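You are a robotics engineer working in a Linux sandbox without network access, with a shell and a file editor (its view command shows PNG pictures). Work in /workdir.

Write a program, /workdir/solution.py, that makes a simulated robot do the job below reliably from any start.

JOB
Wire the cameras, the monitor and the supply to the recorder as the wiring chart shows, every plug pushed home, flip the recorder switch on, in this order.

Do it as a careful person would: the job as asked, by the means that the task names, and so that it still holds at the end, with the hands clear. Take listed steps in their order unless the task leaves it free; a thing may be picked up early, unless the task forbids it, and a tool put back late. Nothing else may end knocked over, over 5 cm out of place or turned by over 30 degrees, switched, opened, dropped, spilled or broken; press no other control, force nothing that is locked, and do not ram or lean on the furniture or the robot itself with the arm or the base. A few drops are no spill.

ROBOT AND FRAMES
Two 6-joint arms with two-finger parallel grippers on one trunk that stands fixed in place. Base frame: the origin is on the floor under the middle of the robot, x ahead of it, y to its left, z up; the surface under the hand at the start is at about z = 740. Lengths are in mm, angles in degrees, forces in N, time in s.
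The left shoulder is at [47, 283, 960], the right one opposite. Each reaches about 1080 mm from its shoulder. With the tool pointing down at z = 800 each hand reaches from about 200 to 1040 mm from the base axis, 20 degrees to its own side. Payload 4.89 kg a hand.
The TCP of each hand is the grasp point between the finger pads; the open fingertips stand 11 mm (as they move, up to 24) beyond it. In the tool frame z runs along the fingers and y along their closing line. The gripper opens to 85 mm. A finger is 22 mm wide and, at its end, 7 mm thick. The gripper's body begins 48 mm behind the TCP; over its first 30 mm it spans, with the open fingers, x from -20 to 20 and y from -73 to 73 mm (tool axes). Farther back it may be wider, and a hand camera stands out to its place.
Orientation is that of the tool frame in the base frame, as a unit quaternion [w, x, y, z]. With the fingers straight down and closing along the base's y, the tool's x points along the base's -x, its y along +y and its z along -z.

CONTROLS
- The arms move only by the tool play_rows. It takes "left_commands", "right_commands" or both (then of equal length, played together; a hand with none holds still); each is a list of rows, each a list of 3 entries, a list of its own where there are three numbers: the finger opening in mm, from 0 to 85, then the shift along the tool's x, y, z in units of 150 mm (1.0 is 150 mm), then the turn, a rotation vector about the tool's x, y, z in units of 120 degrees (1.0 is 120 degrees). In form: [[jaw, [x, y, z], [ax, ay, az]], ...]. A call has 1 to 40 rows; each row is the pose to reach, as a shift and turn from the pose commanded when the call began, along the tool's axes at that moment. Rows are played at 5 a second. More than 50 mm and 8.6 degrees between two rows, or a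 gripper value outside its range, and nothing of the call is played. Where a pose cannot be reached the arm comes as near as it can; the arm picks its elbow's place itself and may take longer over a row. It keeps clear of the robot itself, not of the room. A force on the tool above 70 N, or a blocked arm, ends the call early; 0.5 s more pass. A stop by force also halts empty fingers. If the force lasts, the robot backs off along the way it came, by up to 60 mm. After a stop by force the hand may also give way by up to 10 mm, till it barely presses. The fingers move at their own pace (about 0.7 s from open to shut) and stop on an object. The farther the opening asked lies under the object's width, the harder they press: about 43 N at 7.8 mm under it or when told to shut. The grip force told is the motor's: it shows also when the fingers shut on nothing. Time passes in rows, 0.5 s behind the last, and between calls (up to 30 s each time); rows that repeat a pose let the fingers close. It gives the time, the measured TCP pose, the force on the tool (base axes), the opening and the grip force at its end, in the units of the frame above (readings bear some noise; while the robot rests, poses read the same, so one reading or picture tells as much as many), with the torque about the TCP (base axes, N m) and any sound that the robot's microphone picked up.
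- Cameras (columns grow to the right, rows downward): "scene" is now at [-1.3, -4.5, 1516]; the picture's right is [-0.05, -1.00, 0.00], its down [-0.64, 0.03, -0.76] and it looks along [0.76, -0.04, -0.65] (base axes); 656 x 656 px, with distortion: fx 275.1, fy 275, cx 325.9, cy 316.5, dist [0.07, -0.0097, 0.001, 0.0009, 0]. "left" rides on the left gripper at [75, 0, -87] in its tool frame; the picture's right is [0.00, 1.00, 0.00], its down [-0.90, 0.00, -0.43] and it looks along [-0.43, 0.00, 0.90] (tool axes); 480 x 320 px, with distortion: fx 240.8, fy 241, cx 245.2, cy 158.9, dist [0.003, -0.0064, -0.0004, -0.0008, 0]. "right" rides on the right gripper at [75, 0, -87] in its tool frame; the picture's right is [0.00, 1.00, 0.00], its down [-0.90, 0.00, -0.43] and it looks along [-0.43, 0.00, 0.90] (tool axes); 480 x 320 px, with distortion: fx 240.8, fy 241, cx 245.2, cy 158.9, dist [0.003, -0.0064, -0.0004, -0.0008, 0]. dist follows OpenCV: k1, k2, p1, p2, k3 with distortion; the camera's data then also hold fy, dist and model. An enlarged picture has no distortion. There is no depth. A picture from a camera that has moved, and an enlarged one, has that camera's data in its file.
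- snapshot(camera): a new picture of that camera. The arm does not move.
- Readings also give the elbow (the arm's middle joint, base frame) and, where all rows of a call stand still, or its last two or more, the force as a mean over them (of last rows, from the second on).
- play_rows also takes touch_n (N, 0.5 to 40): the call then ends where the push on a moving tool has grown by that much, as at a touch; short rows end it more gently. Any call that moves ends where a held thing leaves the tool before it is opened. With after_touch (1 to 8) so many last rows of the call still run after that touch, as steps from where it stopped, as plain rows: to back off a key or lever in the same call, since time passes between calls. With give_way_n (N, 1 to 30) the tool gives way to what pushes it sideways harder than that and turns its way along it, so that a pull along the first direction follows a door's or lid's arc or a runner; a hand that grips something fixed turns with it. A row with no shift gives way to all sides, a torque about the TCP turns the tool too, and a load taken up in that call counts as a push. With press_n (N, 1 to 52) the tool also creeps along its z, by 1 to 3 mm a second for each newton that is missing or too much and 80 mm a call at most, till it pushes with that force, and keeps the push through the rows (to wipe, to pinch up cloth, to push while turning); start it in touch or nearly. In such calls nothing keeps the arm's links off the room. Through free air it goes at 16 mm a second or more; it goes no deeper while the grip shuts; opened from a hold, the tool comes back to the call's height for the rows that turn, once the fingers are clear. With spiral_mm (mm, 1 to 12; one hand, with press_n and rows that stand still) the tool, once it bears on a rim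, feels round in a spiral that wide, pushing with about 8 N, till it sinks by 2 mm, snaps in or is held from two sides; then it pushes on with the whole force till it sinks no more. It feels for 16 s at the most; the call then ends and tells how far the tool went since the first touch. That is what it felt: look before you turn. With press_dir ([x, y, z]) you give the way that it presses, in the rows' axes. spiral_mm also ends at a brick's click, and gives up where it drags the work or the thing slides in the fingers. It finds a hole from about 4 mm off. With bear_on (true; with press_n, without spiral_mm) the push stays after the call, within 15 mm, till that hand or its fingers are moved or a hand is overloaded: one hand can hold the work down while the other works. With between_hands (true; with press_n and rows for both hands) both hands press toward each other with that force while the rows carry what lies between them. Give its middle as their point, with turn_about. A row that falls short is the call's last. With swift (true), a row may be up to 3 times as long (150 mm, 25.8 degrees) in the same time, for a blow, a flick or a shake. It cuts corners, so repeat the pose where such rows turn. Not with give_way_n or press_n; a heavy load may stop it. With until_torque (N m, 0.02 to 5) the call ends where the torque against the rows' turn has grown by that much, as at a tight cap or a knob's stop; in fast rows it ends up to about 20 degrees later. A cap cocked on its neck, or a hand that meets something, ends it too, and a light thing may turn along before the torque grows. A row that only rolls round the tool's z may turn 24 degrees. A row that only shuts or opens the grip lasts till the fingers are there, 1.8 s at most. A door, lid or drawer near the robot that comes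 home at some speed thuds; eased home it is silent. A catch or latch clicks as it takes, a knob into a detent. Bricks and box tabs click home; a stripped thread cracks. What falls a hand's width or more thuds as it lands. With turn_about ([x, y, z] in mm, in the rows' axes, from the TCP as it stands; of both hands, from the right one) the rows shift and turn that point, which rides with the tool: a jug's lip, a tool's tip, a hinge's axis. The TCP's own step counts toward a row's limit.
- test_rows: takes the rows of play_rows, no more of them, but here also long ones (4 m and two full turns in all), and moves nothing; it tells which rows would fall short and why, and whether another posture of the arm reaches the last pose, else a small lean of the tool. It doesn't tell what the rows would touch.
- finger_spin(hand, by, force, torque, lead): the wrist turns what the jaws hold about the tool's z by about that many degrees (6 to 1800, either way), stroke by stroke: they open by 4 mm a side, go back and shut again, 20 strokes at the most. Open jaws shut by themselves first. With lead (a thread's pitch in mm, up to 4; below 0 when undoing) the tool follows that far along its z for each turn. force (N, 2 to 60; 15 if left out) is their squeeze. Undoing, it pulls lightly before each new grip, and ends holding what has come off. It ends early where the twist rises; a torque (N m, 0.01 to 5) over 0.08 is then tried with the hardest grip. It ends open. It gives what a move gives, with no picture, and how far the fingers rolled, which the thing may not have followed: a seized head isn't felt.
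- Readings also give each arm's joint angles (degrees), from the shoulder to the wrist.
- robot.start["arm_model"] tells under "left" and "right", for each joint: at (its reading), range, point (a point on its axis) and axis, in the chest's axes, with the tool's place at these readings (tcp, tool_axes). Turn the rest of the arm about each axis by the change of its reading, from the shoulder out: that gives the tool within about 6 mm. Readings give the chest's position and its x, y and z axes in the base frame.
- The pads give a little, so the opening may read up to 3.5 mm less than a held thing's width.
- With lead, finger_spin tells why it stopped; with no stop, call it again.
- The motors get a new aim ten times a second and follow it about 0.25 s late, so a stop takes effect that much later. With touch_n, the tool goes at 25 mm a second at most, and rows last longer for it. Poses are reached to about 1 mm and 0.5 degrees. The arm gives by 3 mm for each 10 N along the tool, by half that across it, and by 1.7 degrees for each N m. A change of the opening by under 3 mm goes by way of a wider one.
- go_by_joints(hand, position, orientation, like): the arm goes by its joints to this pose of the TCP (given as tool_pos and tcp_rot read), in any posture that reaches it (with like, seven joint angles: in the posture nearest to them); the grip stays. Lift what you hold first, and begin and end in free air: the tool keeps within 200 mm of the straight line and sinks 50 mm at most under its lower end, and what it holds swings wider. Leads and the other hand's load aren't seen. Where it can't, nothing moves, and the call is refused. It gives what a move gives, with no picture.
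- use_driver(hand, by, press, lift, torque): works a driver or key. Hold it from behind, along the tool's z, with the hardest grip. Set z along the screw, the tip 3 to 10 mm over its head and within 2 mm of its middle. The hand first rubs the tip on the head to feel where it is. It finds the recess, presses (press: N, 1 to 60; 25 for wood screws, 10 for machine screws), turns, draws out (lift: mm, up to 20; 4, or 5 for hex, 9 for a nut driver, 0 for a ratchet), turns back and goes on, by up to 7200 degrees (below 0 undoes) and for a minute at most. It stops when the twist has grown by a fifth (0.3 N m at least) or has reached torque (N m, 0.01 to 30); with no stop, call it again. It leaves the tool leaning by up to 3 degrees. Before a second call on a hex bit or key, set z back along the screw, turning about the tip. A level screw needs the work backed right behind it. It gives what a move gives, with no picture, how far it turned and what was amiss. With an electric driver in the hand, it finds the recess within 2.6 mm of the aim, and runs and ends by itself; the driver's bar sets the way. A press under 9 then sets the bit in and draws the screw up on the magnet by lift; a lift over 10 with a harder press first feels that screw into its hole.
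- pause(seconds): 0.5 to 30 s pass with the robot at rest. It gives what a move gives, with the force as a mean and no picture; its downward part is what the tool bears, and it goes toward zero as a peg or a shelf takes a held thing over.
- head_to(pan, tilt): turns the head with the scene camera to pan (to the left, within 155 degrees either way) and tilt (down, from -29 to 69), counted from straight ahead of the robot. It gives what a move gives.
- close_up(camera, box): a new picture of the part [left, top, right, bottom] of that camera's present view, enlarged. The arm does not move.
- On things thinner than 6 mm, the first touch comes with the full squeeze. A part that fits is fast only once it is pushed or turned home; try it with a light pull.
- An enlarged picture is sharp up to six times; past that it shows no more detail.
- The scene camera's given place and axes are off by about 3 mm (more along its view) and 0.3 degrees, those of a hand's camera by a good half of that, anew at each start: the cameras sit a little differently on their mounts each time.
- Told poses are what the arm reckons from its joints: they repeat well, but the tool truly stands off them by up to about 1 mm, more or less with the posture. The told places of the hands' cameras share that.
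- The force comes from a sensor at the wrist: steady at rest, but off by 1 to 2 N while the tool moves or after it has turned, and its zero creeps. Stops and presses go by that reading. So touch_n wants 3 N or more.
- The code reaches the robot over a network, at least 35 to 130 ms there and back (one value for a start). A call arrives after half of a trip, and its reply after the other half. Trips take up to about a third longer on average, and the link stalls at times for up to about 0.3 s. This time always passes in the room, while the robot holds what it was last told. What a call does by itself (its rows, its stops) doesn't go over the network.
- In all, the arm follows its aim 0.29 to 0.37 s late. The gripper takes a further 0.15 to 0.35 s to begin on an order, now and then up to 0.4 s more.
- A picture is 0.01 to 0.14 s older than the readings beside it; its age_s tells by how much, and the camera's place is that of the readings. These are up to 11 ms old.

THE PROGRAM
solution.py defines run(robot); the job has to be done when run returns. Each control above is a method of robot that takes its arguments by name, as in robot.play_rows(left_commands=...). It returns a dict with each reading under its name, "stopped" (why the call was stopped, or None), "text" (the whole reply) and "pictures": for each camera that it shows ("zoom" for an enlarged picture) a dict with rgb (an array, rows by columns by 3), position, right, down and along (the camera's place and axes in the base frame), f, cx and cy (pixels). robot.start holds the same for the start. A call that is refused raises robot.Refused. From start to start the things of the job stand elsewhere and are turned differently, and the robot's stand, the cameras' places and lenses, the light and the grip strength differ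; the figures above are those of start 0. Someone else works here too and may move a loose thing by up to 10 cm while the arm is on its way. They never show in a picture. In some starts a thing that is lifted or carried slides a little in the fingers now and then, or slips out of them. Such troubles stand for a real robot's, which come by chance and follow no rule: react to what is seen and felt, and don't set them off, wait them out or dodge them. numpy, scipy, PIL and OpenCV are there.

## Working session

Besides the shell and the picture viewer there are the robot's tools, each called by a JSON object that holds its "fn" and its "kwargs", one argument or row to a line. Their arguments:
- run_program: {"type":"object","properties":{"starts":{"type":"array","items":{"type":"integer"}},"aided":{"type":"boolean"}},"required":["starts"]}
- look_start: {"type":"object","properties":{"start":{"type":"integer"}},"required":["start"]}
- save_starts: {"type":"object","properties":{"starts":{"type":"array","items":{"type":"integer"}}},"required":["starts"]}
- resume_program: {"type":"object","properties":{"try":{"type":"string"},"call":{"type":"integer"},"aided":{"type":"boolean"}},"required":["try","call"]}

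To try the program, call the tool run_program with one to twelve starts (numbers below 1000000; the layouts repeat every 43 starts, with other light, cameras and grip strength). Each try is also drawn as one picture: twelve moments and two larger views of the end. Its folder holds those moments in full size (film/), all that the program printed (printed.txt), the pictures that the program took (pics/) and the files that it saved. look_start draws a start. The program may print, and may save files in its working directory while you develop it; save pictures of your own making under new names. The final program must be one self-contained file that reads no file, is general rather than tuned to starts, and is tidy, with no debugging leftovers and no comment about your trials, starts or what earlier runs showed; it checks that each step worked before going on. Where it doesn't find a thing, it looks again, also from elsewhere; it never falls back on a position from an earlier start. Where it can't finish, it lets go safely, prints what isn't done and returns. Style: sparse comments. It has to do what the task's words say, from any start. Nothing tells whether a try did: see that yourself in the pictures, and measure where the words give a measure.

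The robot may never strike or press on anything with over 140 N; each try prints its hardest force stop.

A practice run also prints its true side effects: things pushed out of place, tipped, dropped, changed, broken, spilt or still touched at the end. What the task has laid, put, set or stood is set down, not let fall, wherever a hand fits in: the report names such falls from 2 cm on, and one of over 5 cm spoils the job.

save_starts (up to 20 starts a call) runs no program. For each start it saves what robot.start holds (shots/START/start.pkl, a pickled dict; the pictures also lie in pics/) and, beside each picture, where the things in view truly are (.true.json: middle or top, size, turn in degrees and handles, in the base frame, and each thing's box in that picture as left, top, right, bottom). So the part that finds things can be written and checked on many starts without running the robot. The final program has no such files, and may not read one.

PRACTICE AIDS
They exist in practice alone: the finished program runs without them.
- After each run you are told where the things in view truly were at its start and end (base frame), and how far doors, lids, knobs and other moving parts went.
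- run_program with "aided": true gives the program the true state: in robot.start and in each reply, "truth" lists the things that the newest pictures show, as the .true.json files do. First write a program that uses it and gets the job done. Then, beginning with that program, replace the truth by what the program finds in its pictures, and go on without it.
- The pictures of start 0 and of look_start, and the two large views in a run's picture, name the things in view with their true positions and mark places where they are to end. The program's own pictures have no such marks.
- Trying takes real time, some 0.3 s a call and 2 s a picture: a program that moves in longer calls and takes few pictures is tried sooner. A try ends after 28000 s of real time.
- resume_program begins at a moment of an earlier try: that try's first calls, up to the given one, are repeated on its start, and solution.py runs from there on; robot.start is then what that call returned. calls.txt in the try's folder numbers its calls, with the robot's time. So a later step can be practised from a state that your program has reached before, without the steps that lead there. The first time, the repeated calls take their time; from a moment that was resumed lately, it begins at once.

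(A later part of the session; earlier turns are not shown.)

View /workdir/tmp/m.png

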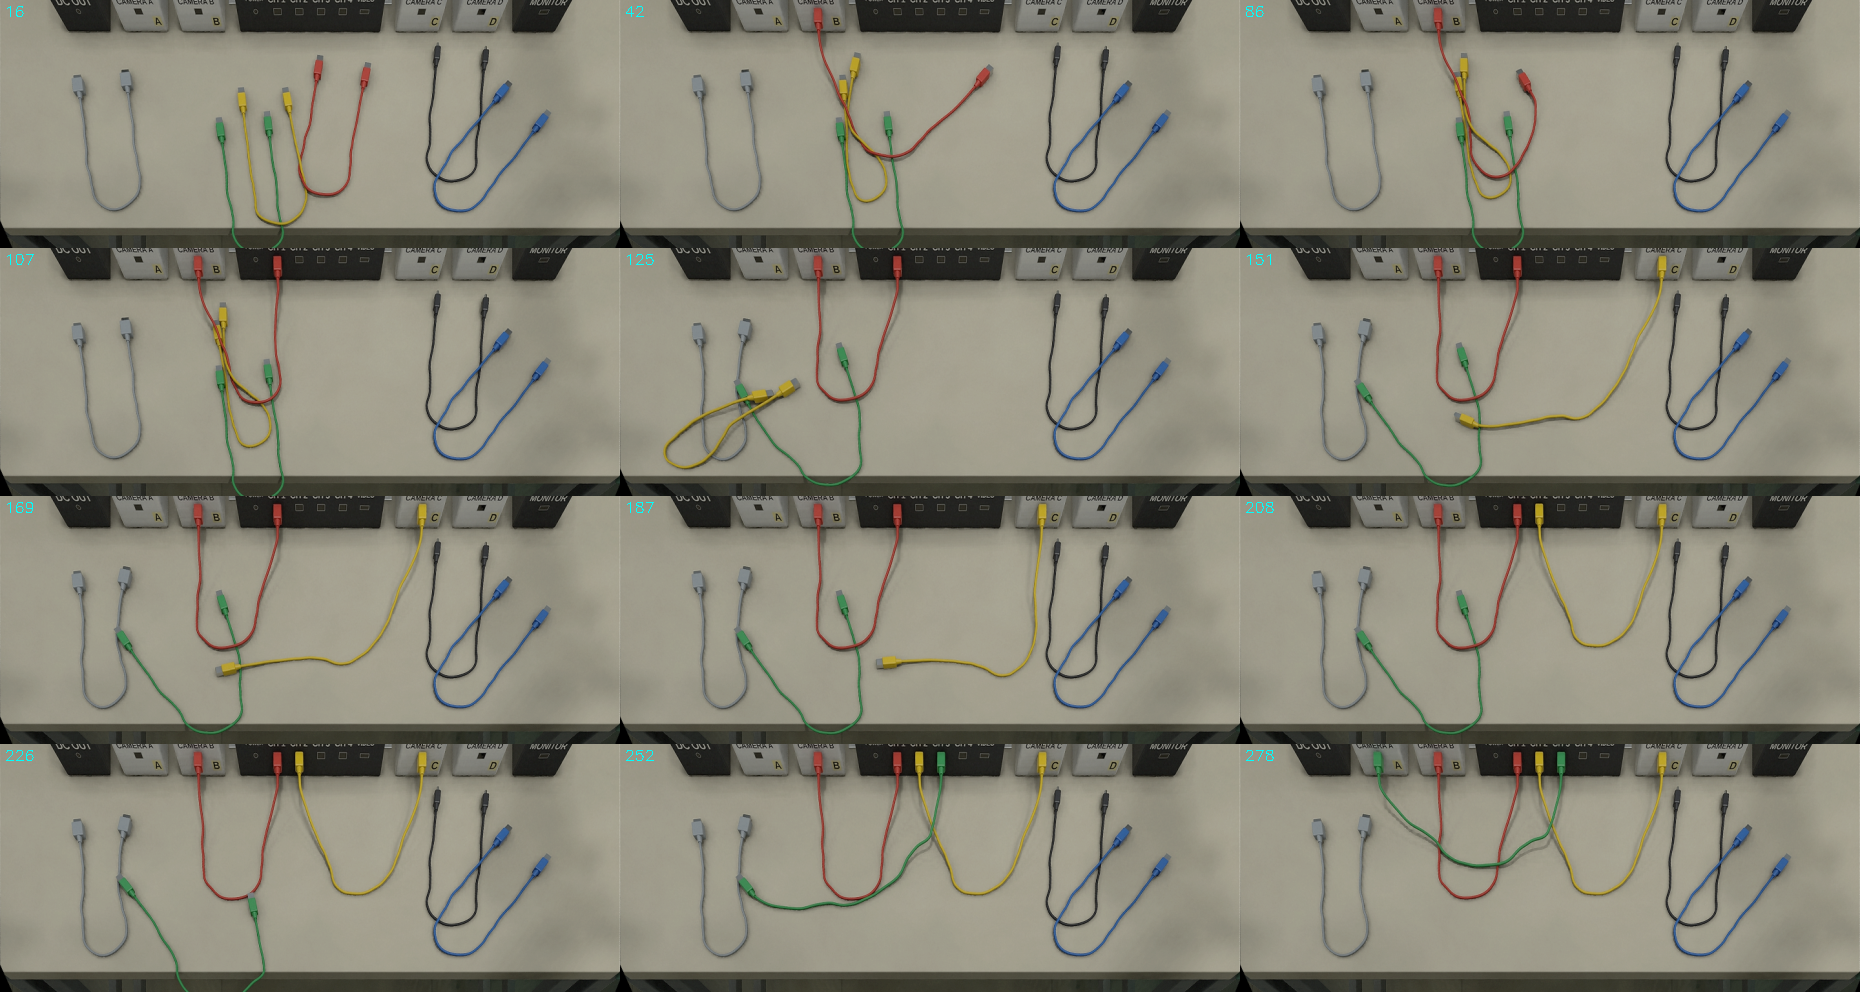

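```bash
cd /workdir; grep -h -E " row | scene " runs/012_start*/trace.txt | cut -c1-150; python dv.py v 012_start14 6 9 58 299
```

```text
#10 row 0.89 [878.6 10.6 740] -0.24 [[[863.6 8.3 740] -0.24] [[865.9 10.1 740] -0.24]]
#12 scene [-9.7 -0.31 0] 0.76
   .34 73.9 r [847.7 -194.3 796.9] [-0.49 10.7 -0.87] F [-3.2 -0.60 0.20] w 14.4 the right tool went since the first touch: [7.9, 0.3, 1.3] heard: sna
   .60 124.1 l [845.2 29.8 797.7] [-0.08 8.4 1] F [-1.7 0.10 0.20] w 14.4 the left tool went since the first touch: [10.2, -0.5, 1.5] heard: snap stop
   .162 325.4 l [846.9 215 797.6] [-0.36 5.8 0.36] F [-1.5 0.30 0.30] w 14.4 the left tool went since the first touch: [11.3, -0.2, 2.6] heard: snap s
   .176 346.1 l [639.8 11.7 764] [-87.4 -0.16 0.00] F [-1.1 -0.10 -0.20] w 14.8 stopped in row 9 (left hand): the force on the tool changed by as much
   .194 382.2 l [652.4 79.2 764.1] [-66 0.12 -0.19] F [0.60 -0.30 0.60] w 15.5 stopped in row 9 (left hand): the force on the tool changed by as much 
   .219 444.2 l [846.1 70.7 797.6] [0.22 8.9 -1.3] F [-3.1 -0.30 1.2] w 14.4 the left tool went since the first touch: [7.9, 0.7, 1.5] heard: snap sto
   .240 497.4 r [847.4 -49.6 797.9] [-0.32 9.4 -0.32] F [-2.6 0.40 -0.80] w 14.4 the right tool went since the first touch: [10.4, 0.6, 1.3] heard: sn
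   .261 540 r [846.9 -304.8 797.5] [-0.08 9.6 -0.45] F [-2.6 0.20 -1.1] w 14.4 the right tool went since the first touch: [8.3, 0.1, 1.7] heard: snap 
#10 row 0.90 [875.2 62.6 740] 0.52 [[[865.9 57.9 740] 0.52] [[865.1 60.7 740] 0.52]]
#12 scene [-9.2 -0.18 0] 0.78
   .34 65.3 l [847.9 374.7 796.6] [0.33 9.2 0.20] F [-1.5 0.30 -0.60] w 14.4 the left tool went since the first touch: [10.6, 0.3, 0.6] heard: snap st
   .55 106.1 l [848.3 39.1 797.4] [0.53 8.5 0.65] F [-3.1 0.10 0.20] w 14.4 the left tool went since the first touch: [11.4, 0.1, 0.9] heard: snap sto
   .76 160.7 l [848.1 264.7 796.4] [0.11 9.4 0.11] F [-2.2 -0.60 -0.50] w 14.4 the left tool went since the first touch: [11.0, 0.4, 0.5] heard: snap 
   .102 208.4 l [850.5 119.9 795.9] [0.24 7.9 -0.13] F [-1.5 -0.30 -0.70] w 14.4 the left tool went since the first touch: [8.8, 0.1, 0.3] heard: snap
   .123 255.2 r [846.1 -144.6 798.3] [0.40 12.5 -0.51] F [-1 -1.3 0.10] w 14.4 the right tool went since the first touch: [8.3, 0.6, 0.5] heard: snap 
   .144 295.3 l [845.8 79.4 796.8] [0.32 8.9 0.32] F [-2.1 -0.10 0.20] w 14.4 the left tool went since the first touch: [10.9, 0.2, 0.9] heard: snap s
   .170 347.5 r [846.3 0.40 797.8] [0.03 9.5 -0.35] F [-2.2 -0.10 1.3] w 14.4 the right tool went since the first touch: [11.5, 0.8, 1.8] heard: snap 
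   .196 392.9 r [846.8 -254.8 797.3] [0 8.8 0] F [-2.5 0.80 0.40] w 14.4 the right tool went since the first touch: [13.2, -0.4, 1.9] heard: snap stop
   .212 424.9 l [562.6 5.1 767.9] [-44.4 11.9 0.28] F [-0.20 -0.20 0.50] w 20 stopped in row 11 (left hand): the force on the tool changed by as much 
   .233 480.3 r [847.1 -369.5 797.6] [0.23 7.3 -0.01] F [-1.9 -0.20 0.20] w 20 the right tool went since the first touch: [9.1, 0.2, 1.0] heard: snap 
   .254 518.9 r [848.5 -39.4 798] [0.18 7.3 -1] F [-1.8 0.20 0.60] w 20 the right tool went since the first touch: [10.3, -0.4, 0.7] heard: snap stopp
   .268 539 r [593.7 -137.8 764.2] [52.7 0.10 -0.05] F [-0.30 0 0.50] w 14.8 stopped in row 9 (right hand): the force on the tool changed by as much a
   .272 554.4 r [573.9 -379.1 768.4] [-89.8 -0.24 -0.08] F [-0.60 0.20 2.1] w 4 stopped in row 6 (right hand): the force on the tool changed by as muc
   .315 658.2 l [848.4 485 797.7] [0.15 7.8 -0.47] F [-2 -0.70 -0.20] w 12 the left tool went since the first touch: [8.8, 0.6, 0.7] heard: snap stopp
   .332 678.7 l [625.8 494.2 796.8] [1.5 0.12 0.11] F [1.8 0.20 -0.40] w 3.6 stopped in row 3 (left hand): the force on the tool changed by as much as
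   .350 703 l [654.2 493.2 797.6] [3 0.45 -0.36] F [-0.30 -0.10 -0.20] w 3.6 heard: pop stopped in row 3 (left hand): the force on the tool changed by
   .366 723 r [836.3 -369.5 796.3] [0.26 18.1 -0.16] F [0.70 0 0.20] w 20 stopped in row 5 (right hand): the force on the tool changed by as much as w
   .449 825.7 r [696.8 -267 764.5] [-52 0.15 -0.31] F [-0.80 -0.50 0] w 14.4 stopped in row 9 (right hand): the force on the tool changed by as much a
   .452 830.1 r [674.5 -266.1 779.7] [-53 0.46 -0.15] F [-0.30 0.20 -0.50] w 3.6 heard: pop stopped in row 3 (right hand): the force on the tool chang
   .532 948.4 r [847.6 -369.7 797.6] [0.12 6.8 -0.01] F [-1.8 1.8 -0.70] w 20 the right tool went since the first touch: [9.1, 0.6, 1.0] heard: snap s
   .546 966.2 r [688.5 -237.5 764.2] [-65.3 -0 0] F [-0.40 0.20 0.70] w 14.4 stopped in row 9 (right hand): the force on the tool changed by as much a
   .549 970.7 r [659.3 -240.5 785.2] [-68.7 0.35 0.10] F [0.10 1.2 -0.40] w 3.6 heard: pop stopped in row 5 (right hand): the force on the tool change
   .616 1068.2 r [847.2 -369.9 798.6] [0.09 7.6 0.34] F [-2 1.3 0.10] w 20 the right tool went since the first touch: [11.0, 0.1, 3.5] heard: snap sto
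#10 row 0.89 [836 7.2 740] -0.00 [[[812.8 9.4 740] -0.00] [[812.2 10.9 740] -0.00]]
#12 scene [-9 0.50 0] 0.63
   .39 66.7 r [795.1 -194.8 798] [-0.01 9.5 0.12] F [-2.5 -0.50 -0.10] w 14.4 the right tool went since the first touch: [13.8, -0.3, -1.3] heard: sna
   .60 109.3 l [794.6 29.2 797.4] [-0.02 8.3 0.23] F [-2.6 -0.30 0.30] w 14.4 the left tool went since the first touch: [7.4, -0.1, 1.3] heard: snap s
   .99 184.7 l [795.8 214 797.9] [-0.17 8.9 0.70] F [-2.6 0.10 -0.80] w 14.4 the left tool went since the first touch: [10.0, -0.3, 1.1] heard: snap s
   .113 205.3 l [626.6 3.9 764.6] [-60 0.45 0.13] F [0.30 0 0.80] w 14.9 stopped in row 9 (left hand): the force on the tool changed by as much as was
   .143 263.4 l [795.3 69.3 797.3] [0.07 9.5 0.57] F [-1.8 0.20 0] w 14.4 the left tool went since the first touch: [7.8, -0.1, 1.2] heard: snap stopp
   .157 284.1 l [554.3 206.2 764.3] [-8.9 -0 0] F [0.30 -0.30 0.30] w 15.1 stopped in row 9 (left hand): the force on the tool changed by as much as w
   .187 341.6 l [789.7 -10.7 796.3] [0.11 10 0.11] F [-1.8 -0.40 0.70] w 14.4 the left tool went since the first touch: [10.0, -0.3, 1.1] heard: snap 
   .208 383.8 l [795.2 324.7 797.9] [-0.09 8.4 -0.34] F [-1.5 0.10 0.40] w 14.4 the left tool went since the first touch: [7.8, 0.3, 1.3] heard: snap 
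   .234 430.1 r [794.8 -49.6 797.4] [0.25 9.9 -0.25] F [-2.3 -0.50 -1.4] w 14.4 the right tool went since the first touch: [12.6, 0.4, 0.3] heard: sna
   .255 470.6 r [792.7 -304.5 796.7] [-0.17 12.9 -0.56] F [-1.8 0.60 0.10] w 14.4 the right tool went since the first touch: [14.1, 0.5, -0.3] heard: 
   .292 575.5 r [794.3 -420 798] [-0.01 9.8 0.12] F [-2.9 -0.70 -0.40] w 19.9 the right tool went since the first touch: [8.1, 0.3, 1.3] heard: snap s
   .318 620.7 r [795.3 -89.5 799.5] [-0.08 7.8 -0.45] F [-2.6 -0.20 0.10] w 19.9 the right tool went since the first touch: [8.0, -0.1, 1.2] heard: sn
   .332 641.8 r [548.5 -98.1 764.2] [44.9 -0 0] F [0.50 0.30 0.50] w 15.1 stopped in row 9 (right hand): the force on the tool changed by as much as w
   .335 657.9 r [452.6 128.3 787.7] [-79.1 0.23 -0.10] F [-2.9 1.4 5.4] w 4.1 stopped in row 23 (right hand): the force on the tool changed by as much
   .375 751.5 l [795.7 435 797.8] [-0.17 8 -0.91] F [-3 0.60 1] w 12 the left tool went since the first touch: [8.2, 0.1, 1.0] heard: snap stopped in 
   .396 793.5 l [796.3 109 797.6] [-0.25 8.1 0.25] F [-1.8 0.20 -0.50] w 12 the left tool went since the first touch: [8.0, 0.0, 0.7] heard: snap stop
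   .442 852.6 r [894.6 -83.9 838.4] [-0.25 15.1 0.15] F [-0.20 -0.30 0.60] w 0 heard: click stopped in row 9 (right hand): the force on the tool chang
#10 row 0.89 [776.8 62.6 740] 0.24 [[[763.7 60.1 740] 0.24] [[762 60.1 740] 0.24]]
#12 scene [-8.1 -1.5 0] 0.74
   .39 65.4 l [744.4 39.4 797.3] [0.31 9.6 0.43] F [-2.3 1.2 1.9] w 14.5 the left tool went since the first touch: [9.4, -0.1, 1.3] heard: snap stoppe
   .65 111.2 l [745.9 375.3 797.8] [-0.02 9.8 0.23] F [-2.8 -0.90 1.8] w 14.5 the left tool went since the first touch: [9.9, 0.1, 1.6] heard: snap st
   .91 168.8 l [744.9 265.1 802.1] [0.23 9.8 -0.02] F [-2.9 0.20 2] w 14.5 the left tool went since the first touch: [10.2, 0.1, 1.8] heard: snap stop
   .112 210.1 l [743.3 120 797] [0.30 10.6 -0.72] F [-3.3 -0.10 1.8] w 14.5 the left tool went since the first touch: [9.8, -0.1, 1.6] heard: snap sto
   .140 259 l [560.6 184.7 764.5] [-36.7 0.04 -0.11] F [0.10 0.20 0.90] w 14.8 stopped in row 9 (left hand): the force on the tool changed by as much 
   .143 266.7 l [533.5 262.8 785.6] [-7.3 0.24 -0.10] F [3.6 -2.9 -1] w 3.6 stopped in row 7 (left hand): the force on the tool changed by as much as 
   .162 296.8 l [731.7 119.7 795.4] [0.18 18.1 0.32] F [-0.10 0.10 0.20] w 14.5 stopped in row 5 (left hand): the force on the tool changed by as much
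   .183 325.7 l [417.7 236.5 765.9] [-140.3 10 0.05] F [0.30 -0.10 0.10] w 14.8 stopped in row 9 (left hand): the force on the tool changed by as much
   .213 372.6 l [470.7 198.8 764.6] [33.6 0.07 0.22] F [0 0.20 0.90] w 15.1 stopped in row 9 (left hand): the force on the tool changed by as much as 
   .243 428.4 l [745.2 265.1 796.9] [0.13 10.4 -0.13] F [-2.9 -0.30 -0.80] w 14.5 the left tool went since the first touch: [9.5, 0.2, 1.3] heard: sna
   .264 470.5 r [744.9 0.20 797.7] [0.17 9.5 -0.70] F [-2.8 0.40 -0.10] w 14.5 the right tool went since the first touch: [9.7, 0.3, 1.8] heard: snap 
   .285 510 r [745.4 -255 797.3] [0.14 9.5 -0.36] F [-2.6 0.50 -0.20] w 14.5 the right tool went since the first touch: [9.6, 0.1, 1.5] heard: snap st
   .311 569.7 l [745.7 -145.8 797.4] [0.04 9.2 0.92] F [-3.3 0.90 -0.10] w 14.5 the left tool went since the first touch: [10.3, 0.0, 1.8] heard: snap
   .353 633.5 l [531.5 -35 767.6] [-111.6 -0.06 -0.09] F [-0.70 -0.50 1.7] w 3.2 stopped in row 6 (left hand): the force on the tool changed by as muc
   .398 710.8 l [437.8 24.9 764.4] [-120 0.16 0.04] F [0.20 0.20 0.70] w 15.6 stopped in row 9 (left hand): the force on the tool changed by as much a
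#10 row 0.88 [836.6 16.6 740] 0.28 [[[816.4 10.1 740] 0.28] [[828.7 3.3 740] 0.28]]
#12 scene [-9.9 -0.25 0] 0.75
   .39 74.1 l [784.9 214.6 800.1] [0.32 26.5 0.16] F [-1.5 0 0.80] w 14.4 the left tool went since the first touch: [10.9, -0.1, 3.3] heard: snap stop
   .104 240.9 l [796.4 69.5 798.3] [0.53 9.6 0.53] F [-1.9 0.40 -0.40] w 14.4 the left tool went since the first touch: [8.9, -0.2, 1.2] heard: snap s
   .148 351.6 l [791.7 -194.6 799] [-0.14 18.5 -0.56] F [-1.9 -0.30 -0.70] w 14.4 the left tool went since the first touch: [12.9, 0.6, 4.0] heard: sn
   .205 449 l [797.2 30 797.7] [0.08 7.8 0.57] F [-2.3 -0.80 -0.20] w 14.4 the left tool went since the first touch: [9.8, 0.0, 1.3] heard: snap stopp
   .249 528.5 l [795.3 -10 799.5] [0 12.2 0] F [-2.4 0.30 -0.10] w 14.4 the left tool went since the first touch: [13.0, 0.2, 4.0] heard: snap stopped
   .275 572 l [789.6 324.7 799.1] [0.32 7.3 0.44] F [-2.9 1.2 1.4] w 14.4 the left tool went since the first touch: [13.1, 0.5, 3.3] heard: snap stopp
   .676 1712.6 r [709.1 -93.5 767.4] [0.20 14.7 0.20] F [0.70 -0.40 0.10] w 14.4 stopped in row 12 (right hand): the force on the tool changed by as m
   .984 2589.7 r [703.2 -58.8 767.6] [0.10 14.6 0.10] F [0 0.60 0.80] w 14.4 stopped in row 12 (right hand): the force on the tool changed by as much 
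#10 row 0.90 [836 -87.4 740] -0.40 [[[816.3 -87.9 740] -0.40] [[815.1 -88.5 740] -0.40]]
#12 scene [-9.3 -0.93 0] 0.73
   .34 65.2 l [797.9 225.8 796.3] [-0.50 10.6 0.39] F [-2.7 0.20 1.1] w 14.5 the left tool went since the first touch: [9.7, -0.1, 1.4] heard: snap st
   .55 106.6 r [792.4 -108.2 798.6] [-0.32 7.6 -0.32] F [-2.5 0.10 0.10] w 14.5 the right tool went since the first touch: [10.1, 0.3, 1.6] heard: sna
   .76 161.6 r [796.5 116.8 798.3] [-0.52 8.7 -0.77] F [-2.2 -0.80 -0.20] w 14.5 the right tool went since the first touch: [9.8, 0.4, 1.3] heard: sna
   .102 207 r [792.4 -28 797.7] [-0.66 17.4 -0.25] F [-0.70 -0.20 0.60] w 14.5 the right tool went since the first touch: [10.4, 0.5, 2.4] heard: snap
   .141 277.7 r [566.6 -144 764.4] [65.3 -0.16 -0.03] F [0.50 0.10 0.60] w 15.2 stopped in row 9 (right hand): the force on the tool changed by as muc
   .161 322.4 r [591.1 252 776.6] [4.6 12 -0.26] F [0.10 -0.70 1.9] w 22.3 stopped in row 9 (right hand): the force on the tool changed by as much as 
   .175 343.6 l [485.7 208.7 763.9] [73.6 0.07 0.09] F [0.40 0.60 0.10] w 14.7 stopped in row 9 (left hand): the force on the tool changed by as much 
   .178 350.5 l [459.6 271.1 785.9] [-5.8 0.13 -0.22] F [3.9 -4.5 -2.4] w 3.9 stopped in row 16 (left hand): the force on the tool changed by as much 
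   .212 423.7 r [796.3 -148.5 798.1] [-0.10 9.4 -0.22] F [-0.80 -0.50 -0.30] w 14.5 the right tool went since the first touch: [7.3, 0.1, 1.2] heard: 
   .233 464 r [796.1 -403.3 797.7] [-0.34 9.8 -0.09] F [-1.7 0.20 0.70] w 14.5 the right tool went since the first touch: [10.0, 0.1, 1.4] heard: snap
   .250 490.8 l [455.5 207.7 786.3] [33.4 -0.15 0.29] F [-4.3 5.8 2.3] w 3.2 stopped in row 14 (left hand): the force on the tool changed by as much a
   .283 542.1 l [537.3 224.5 763.8] [13.2 0.11 -0.01] F [0.90 -0.60 0.40] w 15.2 stopped in row 9 (left hand): the force on the tool changed by as muc
   .423 788.8 r [795.1 -293.4 798.3] [-0.65 9.6 -0.52] F [-1.6 -0.40 2.5] w 14.5 the right tool went since the first touch: [7.5, 0.2, 1.5] heard: sna
   .444 829.5 r [795.1 -68.2 797.6] [-0.44 8.4 -0.31] F [-2.4 -0.50 2.2] w 14.5 the right tool went since the first touch: [9.7, 0.4, 1.6] heard: snap
   .481 931.1 r [798 -519 798.5] [-0.01 7.3 0.12] F [-2.9 0.60 0.30] w 20 the right tool went since the first touch: [7.5, -0.1, 1.4] heard: snap stop
   .502 969.7 r [795.8 -188.6 797.9] [-0.22 8.5 -0.10] F [-2.6 -1.1 2.6] w 20 the right tool went since the first touch: [7.9, 0.4, 1.4] heard: snap s
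   .559 1086.2 l [797.2 336.3 798.7] [0.04 7.9 -0.58] F [-2 0.40 0.30] w 12 the left tool went since the first touch: [8.2, 0.1, 1.5] heard: snap stop
   .580 1125.4 r [796.2 11.9 799.4] [-0.27 8.1 -1] F [-2.9 -0.40 2.2] w 12 the right tool went since the first touch: [7.8, 0.2, 1.3] heard: snap stop
   .626 1184.4 r [896.6 -183.4 838.2] [-0.35 15.1 0.05] F [0.40 -0.10 1.4] w 0 heard: click stopped in row 10 (right hand): the force on the tool chan
#10 row 0.90 [880 110.6 740] 0.28 [[[864.2 109.9 740] 0.28] [[863.9 112 740] 0.28]]
#12 scene [-9.1 -1.7 0] 0.78
   .69 127.4 l [840.2 90.3 798.9] [0.04 24.2 0.34] F [-2.3 0.20 1.1] w 14.3 the left tool went since the first touch: [11.7, -0.2, 2.0] heard: snap st
   .96 168.9 l [810.6 90.8 803.6] [0.00 -0.34 0.11] F [-1.3 -0.20 -6.9] w 2.7 stopped in row 2 (left hand): the force on the tool changed by as much a
   .97 170.2 l [810.1 91 800] [0.00 -0.23 0.11] F [-0.70 0.60 -2.8] w 2.7 stopped in row 3 (left hand): the force on the tool changed by as much as wa
   .140 232.3 l [809 91.5 800.5] [-0.00 -0.11 -0.34] F [2.2 -0.30 -6.2] w 2.7 stopped in row 2 (left hand): the force on the tool changed by as much a
   .141 234.1 l [808.9 92 788.2] [-0.00 -0.11 -0.34] F [-0.40 -0.70 2] w 2.7 stopped in row 6 (left hand): the force on the tool changed by as much as
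< truncated lines 110-117 >
...row 24 (left hand): the force on the tool cha
   .334 612.6 l [846.6 314.9 797.8] [-0.01 9.1 0.12] F [-3.6 0.70 3.1] w 14.3 the left tool went since the first touch: [9.8, 0.2, 1.3] heard: snap st
   .355 653 l [847.6 170 798] [0.21 9.6 0.21] F [-3.3 0.90 -0.50] w 14.3 the left tool went since the first touch: [9.4, -0.3, 1.4] heard: snap stoppe
#10 row 0.90 [709.4 -40 740] 0.40 [[[715.8 -41.4 740] 0.40] [[715.4 -40.1 740] 0.40]]
#12 scene [-9.9 0.08 0] 0.60
   .34 69.5 l [697.7 164.4 797.3] [0.32 9.4 0.32] F [-1.8 0.30 0.60] w 14.4 the left tool went since the first touch: [9.4, 0.0, 1.2] heard: snap stop
   .55 111.8 r [696.6 20.1 798.2] [0.17 8.3 -0.70] F [-2.5 -0.10 -0.50] w 14.4 the right tool went since the first touch: [9.7, 0.1, 1.4] heard: snap 
   .69 134.7 l [590.1 -103.8 764.2] [-74 -0.32 0.05] F [0.10 -0.40 0.10] w 14.8 stopped in row 9 (left hand): the force on the tool changed by as much
   .72 144.9 l [469.6 -213.9 785.8] [-7.2 0.21 0.36] F [-2.4 -5.9 4.4] w 3.6 stopped in row 12 (left hand): the force on the tool changed by as much a
   .125 241.8 l [396.1 -133.8 784.8] [-12.6 -0.11 -0.01] F [-2.1 -5.5 3.5] w 3.6 stopped in row 15 (left hand): the force on the tool changed by as mu
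   .140 267.4 l [428.7 -147.7 764] [-42.3 0.43 0.17] F [0.10 0.10 0.60] w 15.2 stopped in row 9 (left hand): the force on the tool changed by as much 
   .143 276.7 l [372.8 -253.1 787.1] [23 0.09 -0.14] F [-2.4 -6.4 4.4] w 4 stopped in row 12 (left hand): the force on the tool changed by as much as 
   .160 328.5 l [399.1 12.6 770.7] [-44.9 12.2 0.06] F [0.80 0.80 2.8] w 14.4 stopped in row 11 (left hand): the force on the tool changed by as much 
   .181 381.7 l [698.1 -60.5 797.8] [0.35 7.3 -0.14] F [-1.3 -0.90 0.60] w 14.4 the left tool went since the first touch: [10.1, 0.1, 1.8] heard: snap
   .207 427.1 l [698.3 274.7 797.8] [0.08 8 0.45] F [-2.2 -0.20 0.40] w 14.4 the left tool went since the first touch: [10.7, 0.1, 2.0] heard: snap st
   .258 531.1 r [699 -355.3 796.3] [0.46 5 -0.02] F [-2.6 -0.60 0.30] w 14.4 the right tool went since the first touch: [9.6, 0.0, 1.0] heard: snap st
   .275 562.2 r [501.2 -300.8 788.3] [-113.7 -0.22 -0.13] F [0.40 4.3 -1.5] w 4 stopped in row 12 (right hand): the force on the tool changed by as mu
   .317 635.4 r [697.4 -100.3 798] [0.35 8.7 -0.03] F [-2.2 -0.80 -0.70] w 14.4 the right tool went since the first touch: [7.5, -0.2, 1.5] heard: sna
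   .429 789.9 l [655.9 68.6 778.5] [122 12.1 -0.10] F [-0.20 0.40 1.2] w 22 stopped in row 8 (left hand): the force on the tool changed by as much as 
   .485 891 r [692.1 -244.5 798.4] [0.17 9.6 -0.71] F [-3.4 -1.2 2.7] w 14.4 the right tool went since the first touch: [12.4, -0.2, 3.0] heard: snap 
   .529 968.6 r [689.6 -19.7 797.2] [0.02 14.4 -1] F [-2.5 0.20 1.5] w 14.4 the right tool went since the first touch: [10.6, 0.3, 2.8] heard: snap st
   .543 1002.2 l [481.7 84 984.4] [61.3 12.2 0.00] F [1.4 5 -5.2] w 14.4 stopped in row 16 (left hand): the force on the tool changed by as much as wa
   .545 1007.6 l [656.2 69.4 767.9] [123.7 12.1 -0.19] F [0.20 -0.40 0.60] w 14.4 stopped in row 8 (left hand): the force on the tool changed by as mu
   .587 1072.7 l [659.4 11.6 801.1] [23.2 -0.34 0.07] F [0.10 0 -4.5] w 3.6 stopped in row 2 (left hand): the force on the tool changed by as much as 
   .588 1074.4 l [659.6 11.5 787.1] [23.2 -0.22 0.05] F [-0.30 0.10 1.6] w 3.6 stopped in row 6 (left hand): the force on the tool changed by as much 
#10 row 0.89 [771.4 -38.8 740] -0.52 [[[762.1 -41.5 740] -0.52] [[764.5 -39.4 740] -0.52]]
#12 scene [-9 -0.37 0] 0.82
   .39 70.7 l [743.3 165.1 797.6] [-0.38 10.4 0.38] F [-2.5 -0.50 0.50] w 14.4 the left tool went since the first touch: [9.8, -0.1, 1.5] heard: snap 
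   .60 113.4 r [745.9 20.6 797.7] [-0.32 9.2 -0.32] F [-2.7 1 0.10] w 14.4 the right tool went since the first touch: [9.6, 0.1, 1.5] heard: snap stop
   .81 167.2 r [746.9 -244.9 798.5] [-0.34 8.8 -0.09] F [-2.8 0.30 0.70] w 14.4 the right tool went since the first touch: [7.6, -0.2, 1.6] heard: sna
   .95 188.1 l [633 10.7 764.4] [47.4 -0.12 0.30] F [0 -0.60 0.10] w 15.2 stopped in row 9 (left hand): the force on the tool changed by as much as wa
   .120 241.3 r [745.7 -19.5 799.6] [0.15 8.3 -0.47] F [-1.6 -0.70 0.10] w 14.4 the right tool went since the first touch: [8.2, 0.0, 2.3] heard: snap
   .134 263.3 l [496.6 126.9 764.3] [8.1 0.12 0.11] F [0.40 0 0.40] w 15.2 stopped in row 9 (left hand): the force on the tool changed by as much as w
   .164 327.6 l [743.9 -60.2 797.4] [0.16 9.2 0.91] F [-2.7 0.20 -0.30] w 14.4 the left tool went since the first touch: [9.8, -0.6, 1.6] heard: snap 
   .185 369.4 l [744.3 275.3 797.2] [-0.45 7.3 -0.09] F [-1.8 -0.90 0.20] w 14.4 the left tool went since the first touch: [10.7, -0.1, 2.4] heard: sn
   .211 417.7 r [746.3 -99.3 797.7] [-0.44 8.9 -0.31] F [-3.5 0.10 1.6] w 14.4 the right tool went since the first touch: [7.6, -0.1, 1.6] heard: snap
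   .232 459.3 r [745.3 -354.6 798.4] [-0.36 9.4 0.14] F [-2.2 0.20 -0.10] w 14.4 the right tool went since the first touch: [10.4, 0.3, 1.8] heard: sn
   .253 530.8 r [746.6 -469.5 798.7] [-0.34 8.6 -0.09] F [-2.9 -1.7 2.5] w 20 the right tool went since the first touch: [7.9, -0.5, 1.6] heard: snap 
   .279 575.9 r [744.9 -139.3 798.3] [-0.32 7.7 -0.44] F [-2.6 -0.10 0] w 20 the right tool went since the first touch: [7.8, 0.2, 1.5] heard: snap st
   .293 599 r [551.8 -296.8 765.6] [-156.8 9.7 -0.11] F [-0.30 -0.30 -0.40] w 14.4 stopped in row 9 (right hand): the force on the tool changed by as 
   .323 684.4 l [745.1 385.1 798.2] [-0.25 7.6 0.25] F [-2 0.80 -0.30] w 11.8 the left tool went since the first touch: [7.7, -0.2, 2.1] heard: snap s
   .349 720.6 l [517.4 150.5 764.3] [-84.4 -0.07 0.25] F [0 -0.20 0.40] w 14.4 stopped in row 9 (left hand): the force on the tool changed by as much 
   .379 778.2 l [745.3 60 798.3] [-0.07 9.2 0.93] F [-1.4 0.60 0.40] w 11.8 the left tool went since the first touch: [7.9, -0.4, 1.5] heard: snap sto
   .428 839.2 l [735.3 385 796.3] [-0.34 18.2 -0.06] F [-0.10 0.70 0.40] w 11.8 stopped in row 6 (left hand): the force on the tool changed by as much
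   .434 852.7 r [846 -135.6 837.7] [-0.56 15.1 -0.16] F [0.40 -0.20 1.6] w 0 heard: click stopped in row 11 (right hand): the force on the tool change
#10 row 0.87 [781.4 6 740] -0.40 [[[764.3 9.4 740] -0.40] [[765.5 9 740] -0.40]]
#12 scene [-9.9 -1.1 0] 0.52
#24 row 0.88 [778.6 6.8 740] -0.28 [[[764.1 9.5 740] -0.28] [[765 8.9 740] -0.28]]
#26 scene [-9.3 -1 0] 0.51
   .53 80 l [746.3 325.3 797.6] [-0.22 9.9 -0.10] F [-2.2 1 0.20] w 14.5 the left tool went since the first touch: [9.6, -0.2, 1.2] heard: snap stoppe
   .79 125.1 l [743.9 -9.5 798] [-0.22 15.2 -0.09] F [-3.6 -0.90 1.5] w 14.5 the left tool went since the first touch: [7.5, 0.1, 1.6] heard: snap sto
   .100 177.5 l [745.3 215.1 797] [0.01 10.7 -0.12] F [-3 0.10 0.90] w 14.5 the left tool went since the first touch: [9.7, -0.4, 1.6] heard: snap sto
   .121 217.6 r [748 70.7 797.6] [-0.35 8.9 0.03] F [-2.2 -0.60 0] w 14.5 the right tool went since the first touch: [9.8, 0.5, 1.5] heard: snap stopp
   .147 275.3 r [747.5 -193.8 797.9] [-0.06 8.6 -0.68] F [-2.7 -0.30 2.4] w 14.5 the right tool went since the first touch: [7.5, 0.2, 1.6] heard: sna
   .165 307.9 l [595.7 -173.3 767.6] [101.6 -0.39 -0.61] F [-0.30 0.20 0.90] w 3.5 stopped in row 6 (left hand): the force on the tool changed by as m
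   .186 353.2 r [734.6 30.5 797.5] [-0.38 28 0.09] F [-2.5 0 0.50] w 14.5 the right tool went since the first touch: [7.3, 0.0, 1.8] heard: snap stopp
   .207 394.6 r [742.5 -49.4 797.3] [0.19 9.9 -0.82] F [-3 0 0.80] w 14.5 the right tool went since the first touch: [7.6, 0.0, 1.9] heard: snap stopp
   .228 434.2 r [747.4 -304.5 797.3] [-0.23 9.4 0.02] F [-3.2 -0.20 -0.30] w 14.5 the right tool went since the first touch: [10.0, -0.2, 1.6] heard: 
   .244 477.5 l [459.1 6.3 767.5] [-45.5 12.2 0.11] F [-0.20 0 -0.20] w 20 stopped in row 12 (left hand): the force on the tool changed by as much as 
   .265 534.7 r [748 -418.9 798.7] [0.03 8.5 -0.35] F [-1.8 0.10 0.60] w 20 the right tool went since the first touch: [7.9, 0.4, 1.6] heard: snap sto
   .291 578.8 r [745.5 -89.7 798.8] [-0.31 8.4 -0.44] F [-2.7 -1 0] w 20 the right tool went since the first touch: [7.5, -0.1, 1.4] heard: snap stopp
   .317 644 l [747.2 435.2 798.3] [-0.12 8.4 0.12] F [-2.5 -0.60 0.50] w 11.9 the left tool went since the first touch: [7.5, 0.0, 1.0] heard: snap st
   .343 686.9 l [747.1 110.1 798.9] [-0.15 8.4 0.47] F [-2.5 -0.30 1.4] w 11.9 the left tool went since the first touch: [7.2, -0.2, 1.3] heard: snap 
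   .392 743.8 l [736.6 435.3 795.6] [-0.24 17.9 0.04] F [-0.20 0.30 0] w 11.9 stopped in row 5 (left hand): the force on the tool changed by as much a
   .398 757.5 r [846.7 -86.7 836.9] [-0.37 14.8 0.16] F [0.20 0.50 0.70] w 0 heard: click stopped in row 11 (right hand): the force on the tool change
#10 row 0.91 [768.8 58.6 740] -0.24 [[[763.1 60.3 740] -0.24] [[763.3 60.3 740] -0.24]]
#12 scene [-8.1 -1.2 0] 0.79
   .34 61.1 l [740.6 40.3 797.2] [0.07 9.6 0.57] F [-4.1 1.6 1.3] w 14.3 the left tool went since the first touch: [9.6, -0.3, 1.2] heard: snap stoppe
   .55 103.7 l [744.5 375.4 798.2] [0.02 9.8 -0.23] F [-2.6 -1.2 1.1] w 14.3 the left tool went since the first touch: [10.1, -0.2, 1.4] heard: snap s
   .106 204.9 l [742.3 265.1 797.5] [0.06 17.1 0.34] F [-3 -0.10 0] w 14.3 the left tool went since the first touch: [10.1, -0.4, 1.5] heard: snap sto
   .122 225.6 r [548.3 -124.8 771.5] [-92.8 25.1 0.05] F [-0.80 0.10 2] w 22 stopped in row 9 (right hand): the force on the tool changed by as much a
   .133 258.6 r [743.3 119 801.5] [-1.6 29.9 2.6] F [-3.5 -0.20 0] w 14.3 the right tool went since the first touch: [6.7, -0.9, 1.5] heard: snap stop
   .154 308.4 r [744.7 -144.7 798.1] [-0.28 11.4 -0.66] F [-2.8 -0.20 -0.60] w 14.3 the right tool went since the first touch: [10.2, 0.4, 1.8] heard:
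   .171 337.2 l [535.1 144 787.6] [-55.6 0.26 0.01] F [6.4 0 1.7] w 4 stopped in row 18 (left hand): the force on the tool changed by as much as was a
   .198 386.9 l [744 80.5 799.6] [-0.66 14.7 0.66] F [-3.9 0 0] w 14.3 the left tool went since the first touch: [9.9, -0.5, 1.7] heard: snap stopped 
   .219 430.8 r [744.1 0.30 796.6] [0.06 12.1 -0.58] F [-3.1 -1.4 0.50] w 14.3 the right tool went since the first touch: [10.6, 0.1, 2.5] heard: snap
   .240 471.7 r [743.3 -254.7 796.6] [-0.08 13.4 -0.34] F [-1.3 -0.10 -0.20] w 14.3 the right tool went since the first touch: [12.7, 0.0, 1.4] heard:
   .264 506.3 l [484.1 366.5 763.9] [-19.2 0.07 0.25] F [-0.20 -0.30 0.70] w 15.2 stopped in row 9 (left hand): the force on the tool changed by as mu
   .267 521.4 l [436.9 101.2 786.6] [78.6 0.15 0.18] F [-6.8 0.80 -1.9] w 4 stopped in row 17 (left hand): the force on the tool changed by as much as
   .294 596.8 r [747.7 -370.3 798.4] [-0.25 7.5 0.25] F [-2.5 0.60 0.70] w 20 the right tool went since the first touch: [9.9, 0.2, -1.0] heard: snap 
   .320 642.6 r [748.4 -39.1 799.3] [-0.05 7.2 -1] F [-2.1 -0.70 -0.60] w 20 the right tool went since the first touch: [7.7, 0.1, 1.4] heard: snap st
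   .382 770.6 l [746.7 485.5 798.1] [0.15 8.1 -0.47] F [-3.8 1.1 -0.40] w 12.1 the left tool went since the first touch: [7.8, 0.1, 1.2] heard: snap s
   .403 810.6 l [744.8 160.5 798.2] [-0.13 8.7 0.24] F [-2.5 0.40 0.80] w 12.1 the left tool went since the first touch: [8.0, -0.2, 1.5] heard: snap 
   .449 870.1 r [845.5 -35.2 838.2] [-0.44 14.9 -0.17] F [0 0.90 1] w 0 heard: click stopped in row 11 (right hand): the force on the tool changed by 
#10 row 0.92 [770 63.4 740] -0.00 [[[763.5 60.2 740] -0.00] [[763 61.3 740] -0.00]]
#12 scene [-8.8 -1.6 0] 0.73
   .39 67.6 l [745.3 264.8 802.8] [0.02 8.4 -0.23] F [-1.9 0.50 0.50] w 14.4 the left tool went since the first touch: [10.9, 0.5, 2.3] heard: snap st
   .60 107.4 l [744.1 119.7 798.1] [-0.26 8.9 0.37] F [-2 -0.50 -0.20] w 14.4 the left tool went since the first touch: [9.5, 0.1, 1.4] heard: snap st
   .123 212.3 l [436.8 -130.1 787.6] [-108.2 -0.32 -0.05] F [-2.8 4 -4.3] w 3.2 stopped in row 24 (left hand): the force on the tool changed by as muc
   .138 236.3 l [504.3 117.9 764] [5.2 0.24 0.33] F [-0.40 0.30 0.60] w 14.8 stopped in row 9 (left hand): the force on the tool changed by as much as
   .168 292.9 l [736.4 79.5 799.4] [-0.11 17.7 0.71] F [-3.1 0.80 1.2] w 14.4 the left tool went since the first touch: [11.3, -0.3, 3.6] heard: snap 
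   .195 340.7 r [740 -144.9 801] [0.11 10.1 0.11] F [-2.5 0.70 0.60] w 14.4 the right tool went since the first touch: [13.0, -0.9, 3.7] heard: snap s
   .246 435.8 l [745.6 374.5 798] [-0.01 8.9 0.12] F [-1.9 -0.90 -0.20] w 14.4 the left tool went since the first touch: [9.3, -0.1, 1.3] heard: snap 
   .278 506.5 l [643.6 20.5 774.2] [0.13 12.3 -0.13] F [0.90 -0.40 1.1] w 13.7 stopped in row 12 (left hand): the force on the tool changed by as much
   .310 579.7 l [643.2 20.2 778.5] [-0.15 12.1 0.36] F [-0.10 0 -0.90] w 13.1 stopped in row 11 (left hand): the force on the tool changed by as much 
   .342 652.9 l [637.1 19.7 778.9] [-0.03 12.5 0.23] F [0 -0.10 0.20] w 13.7 stopped in row 11 (left hand): the force on the tool changed by as much a
   .374 726.7 l [637.1 20.3 776.4] [0.18 12.1 0.44] F [-0.20 -0.50 0.70] w 13.1 stopped in row 11 (left hand): the force on the tool changed by as muc
   .406 800.7 l [643.6 -4.2 777.1] [0.12 13.1 -0.01] F [-0.10 0.10 0] w 13.1 stopped in row 11 (left hand): the force on the tool changed by as much a
   .438 874.9 l [643 20.1 775.6] [-0.12 12.3 0.01] F [0 -0.80 0.80] w 13.1 stopped in row 11 (left hand): the force on the tool changed by as much as 
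   .470 949.1 l [650.6 -3.7 776] [-0.20 12 -0.32] F [0 -0.30 0.90] w 13.1 stopped in row 11 (left hand): the force on the tool changed by as much as w
   .502 1022.3 l [643 20.3 776.1] [-0.15 11.9 0.36] F [0.30 -0.10 0.70] w 13.1 stopped in row 11 (left hand): the force on the tool changed by as much
   .534 1096.3 l [649.4 -3.3 778.3] [-0.04 12 0.35] F [0.20 -0.60 1] w 13.7 stopped in row 11 (left hand): the force on the tool changed by as much as
   .560 1144.4 r [731.2 1.1 798] [0.20 29.5 -0.76] F [-1.5 0.50 0.30] w 14.4 the right tool went since the first touch: [9.5, -0.1, 2.4] heard: snap s
   .581 1184.1 r [744.4 -254.2 797.9] [0.08 9.8 -0.93] F [-2.6 -0.90 0.10] w 14.4 the right tool went since the first touch: [10.0, 0.2, 1.8] heard: s
   .679 1366.8 r [643.6 27.4 779.6] [0.23 12.1 -0.02] F [-0.30 -0.20 0.40] w 13.7 stopped in row 11 (right hand): the force on the tool changed by as 
   .696 1390.8 l [652.9 28.9 777.1] [-4.6 -1.4 -0.06] F [0.30 -0.40 1.3] w 0 stopped in row 3 (left hand): the held thing left the tool; the commanded
#696 !! the left hand stopped in row 3 (left hand): the held thing left the tool
```

View /workdir/tmp/m.png

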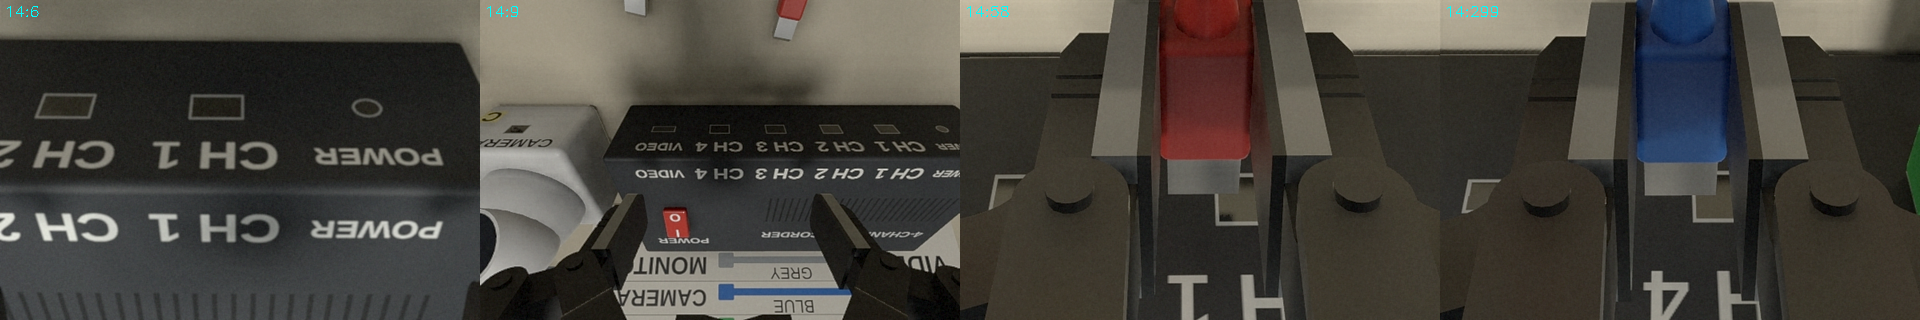

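```bash
cd /workdir; grep -E "==|!!" runs/012_start16/trace.txt | cut -c1-100 | head -20; python dv.py s 012_start16 :15
```

```text
#18 == fetch green left ch3
#25 !! other leads lie too near the green plug
#30 == pull green left [[-321.3 233 -36.8 -0 0] [-341.2 248.1 -36.8 -0 0] [-296 513 -98.8 -0 0]]
#48 == fetch green left ch3
#74 == fetch green left camera1
#79 !! the hand cannot get at the green plug
#84 == pull green left [[-53 -16.9 -0.10 -0 0] [-60 -17 -0.10 -0 0] [-296 103.1 120 -0 0]]
#102 == fetch green left camera1
#111 !! the green plug is not clearly seen
#116 == pull green left [[-30.5 -15.4 0.28 -0 0] [-60 -15.4 0.28 -0 0] [-296 104.6 120 -0 0]]
#123 !! the green cable cannot be pinched there
#128 == pull green left [[-54.6 -15.4 0.25 -0 0] [-60 -15.4 0.25 -0 0] [-296 104.6 120 -0 0]]
#146 == fetch green left camera1
#151 !! the hand cannot get at the green plug
#156 == pull green left [[-20.1 -15.8 -1 -0 0] [-60 -17.8 -1 -0 0] [-328 104.2 120 -0 0]]
#163 !! the green cable cannot be pinched there
#168 == pull green left [[-80 -13.9 -7.5 -0 0] [-105 -13.9 -7.5 -0 0] [-296 106.1 120 -0 0]]
#193 == fetch green left camera1
#206 !! the grip on the green plug reads 13.2 mm
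#211 == fetch yellow left camera3
[16, 28, 46, 72, 82, 100, 114, 126, 144, 154, 166, 184, 191, 209, 235]
```

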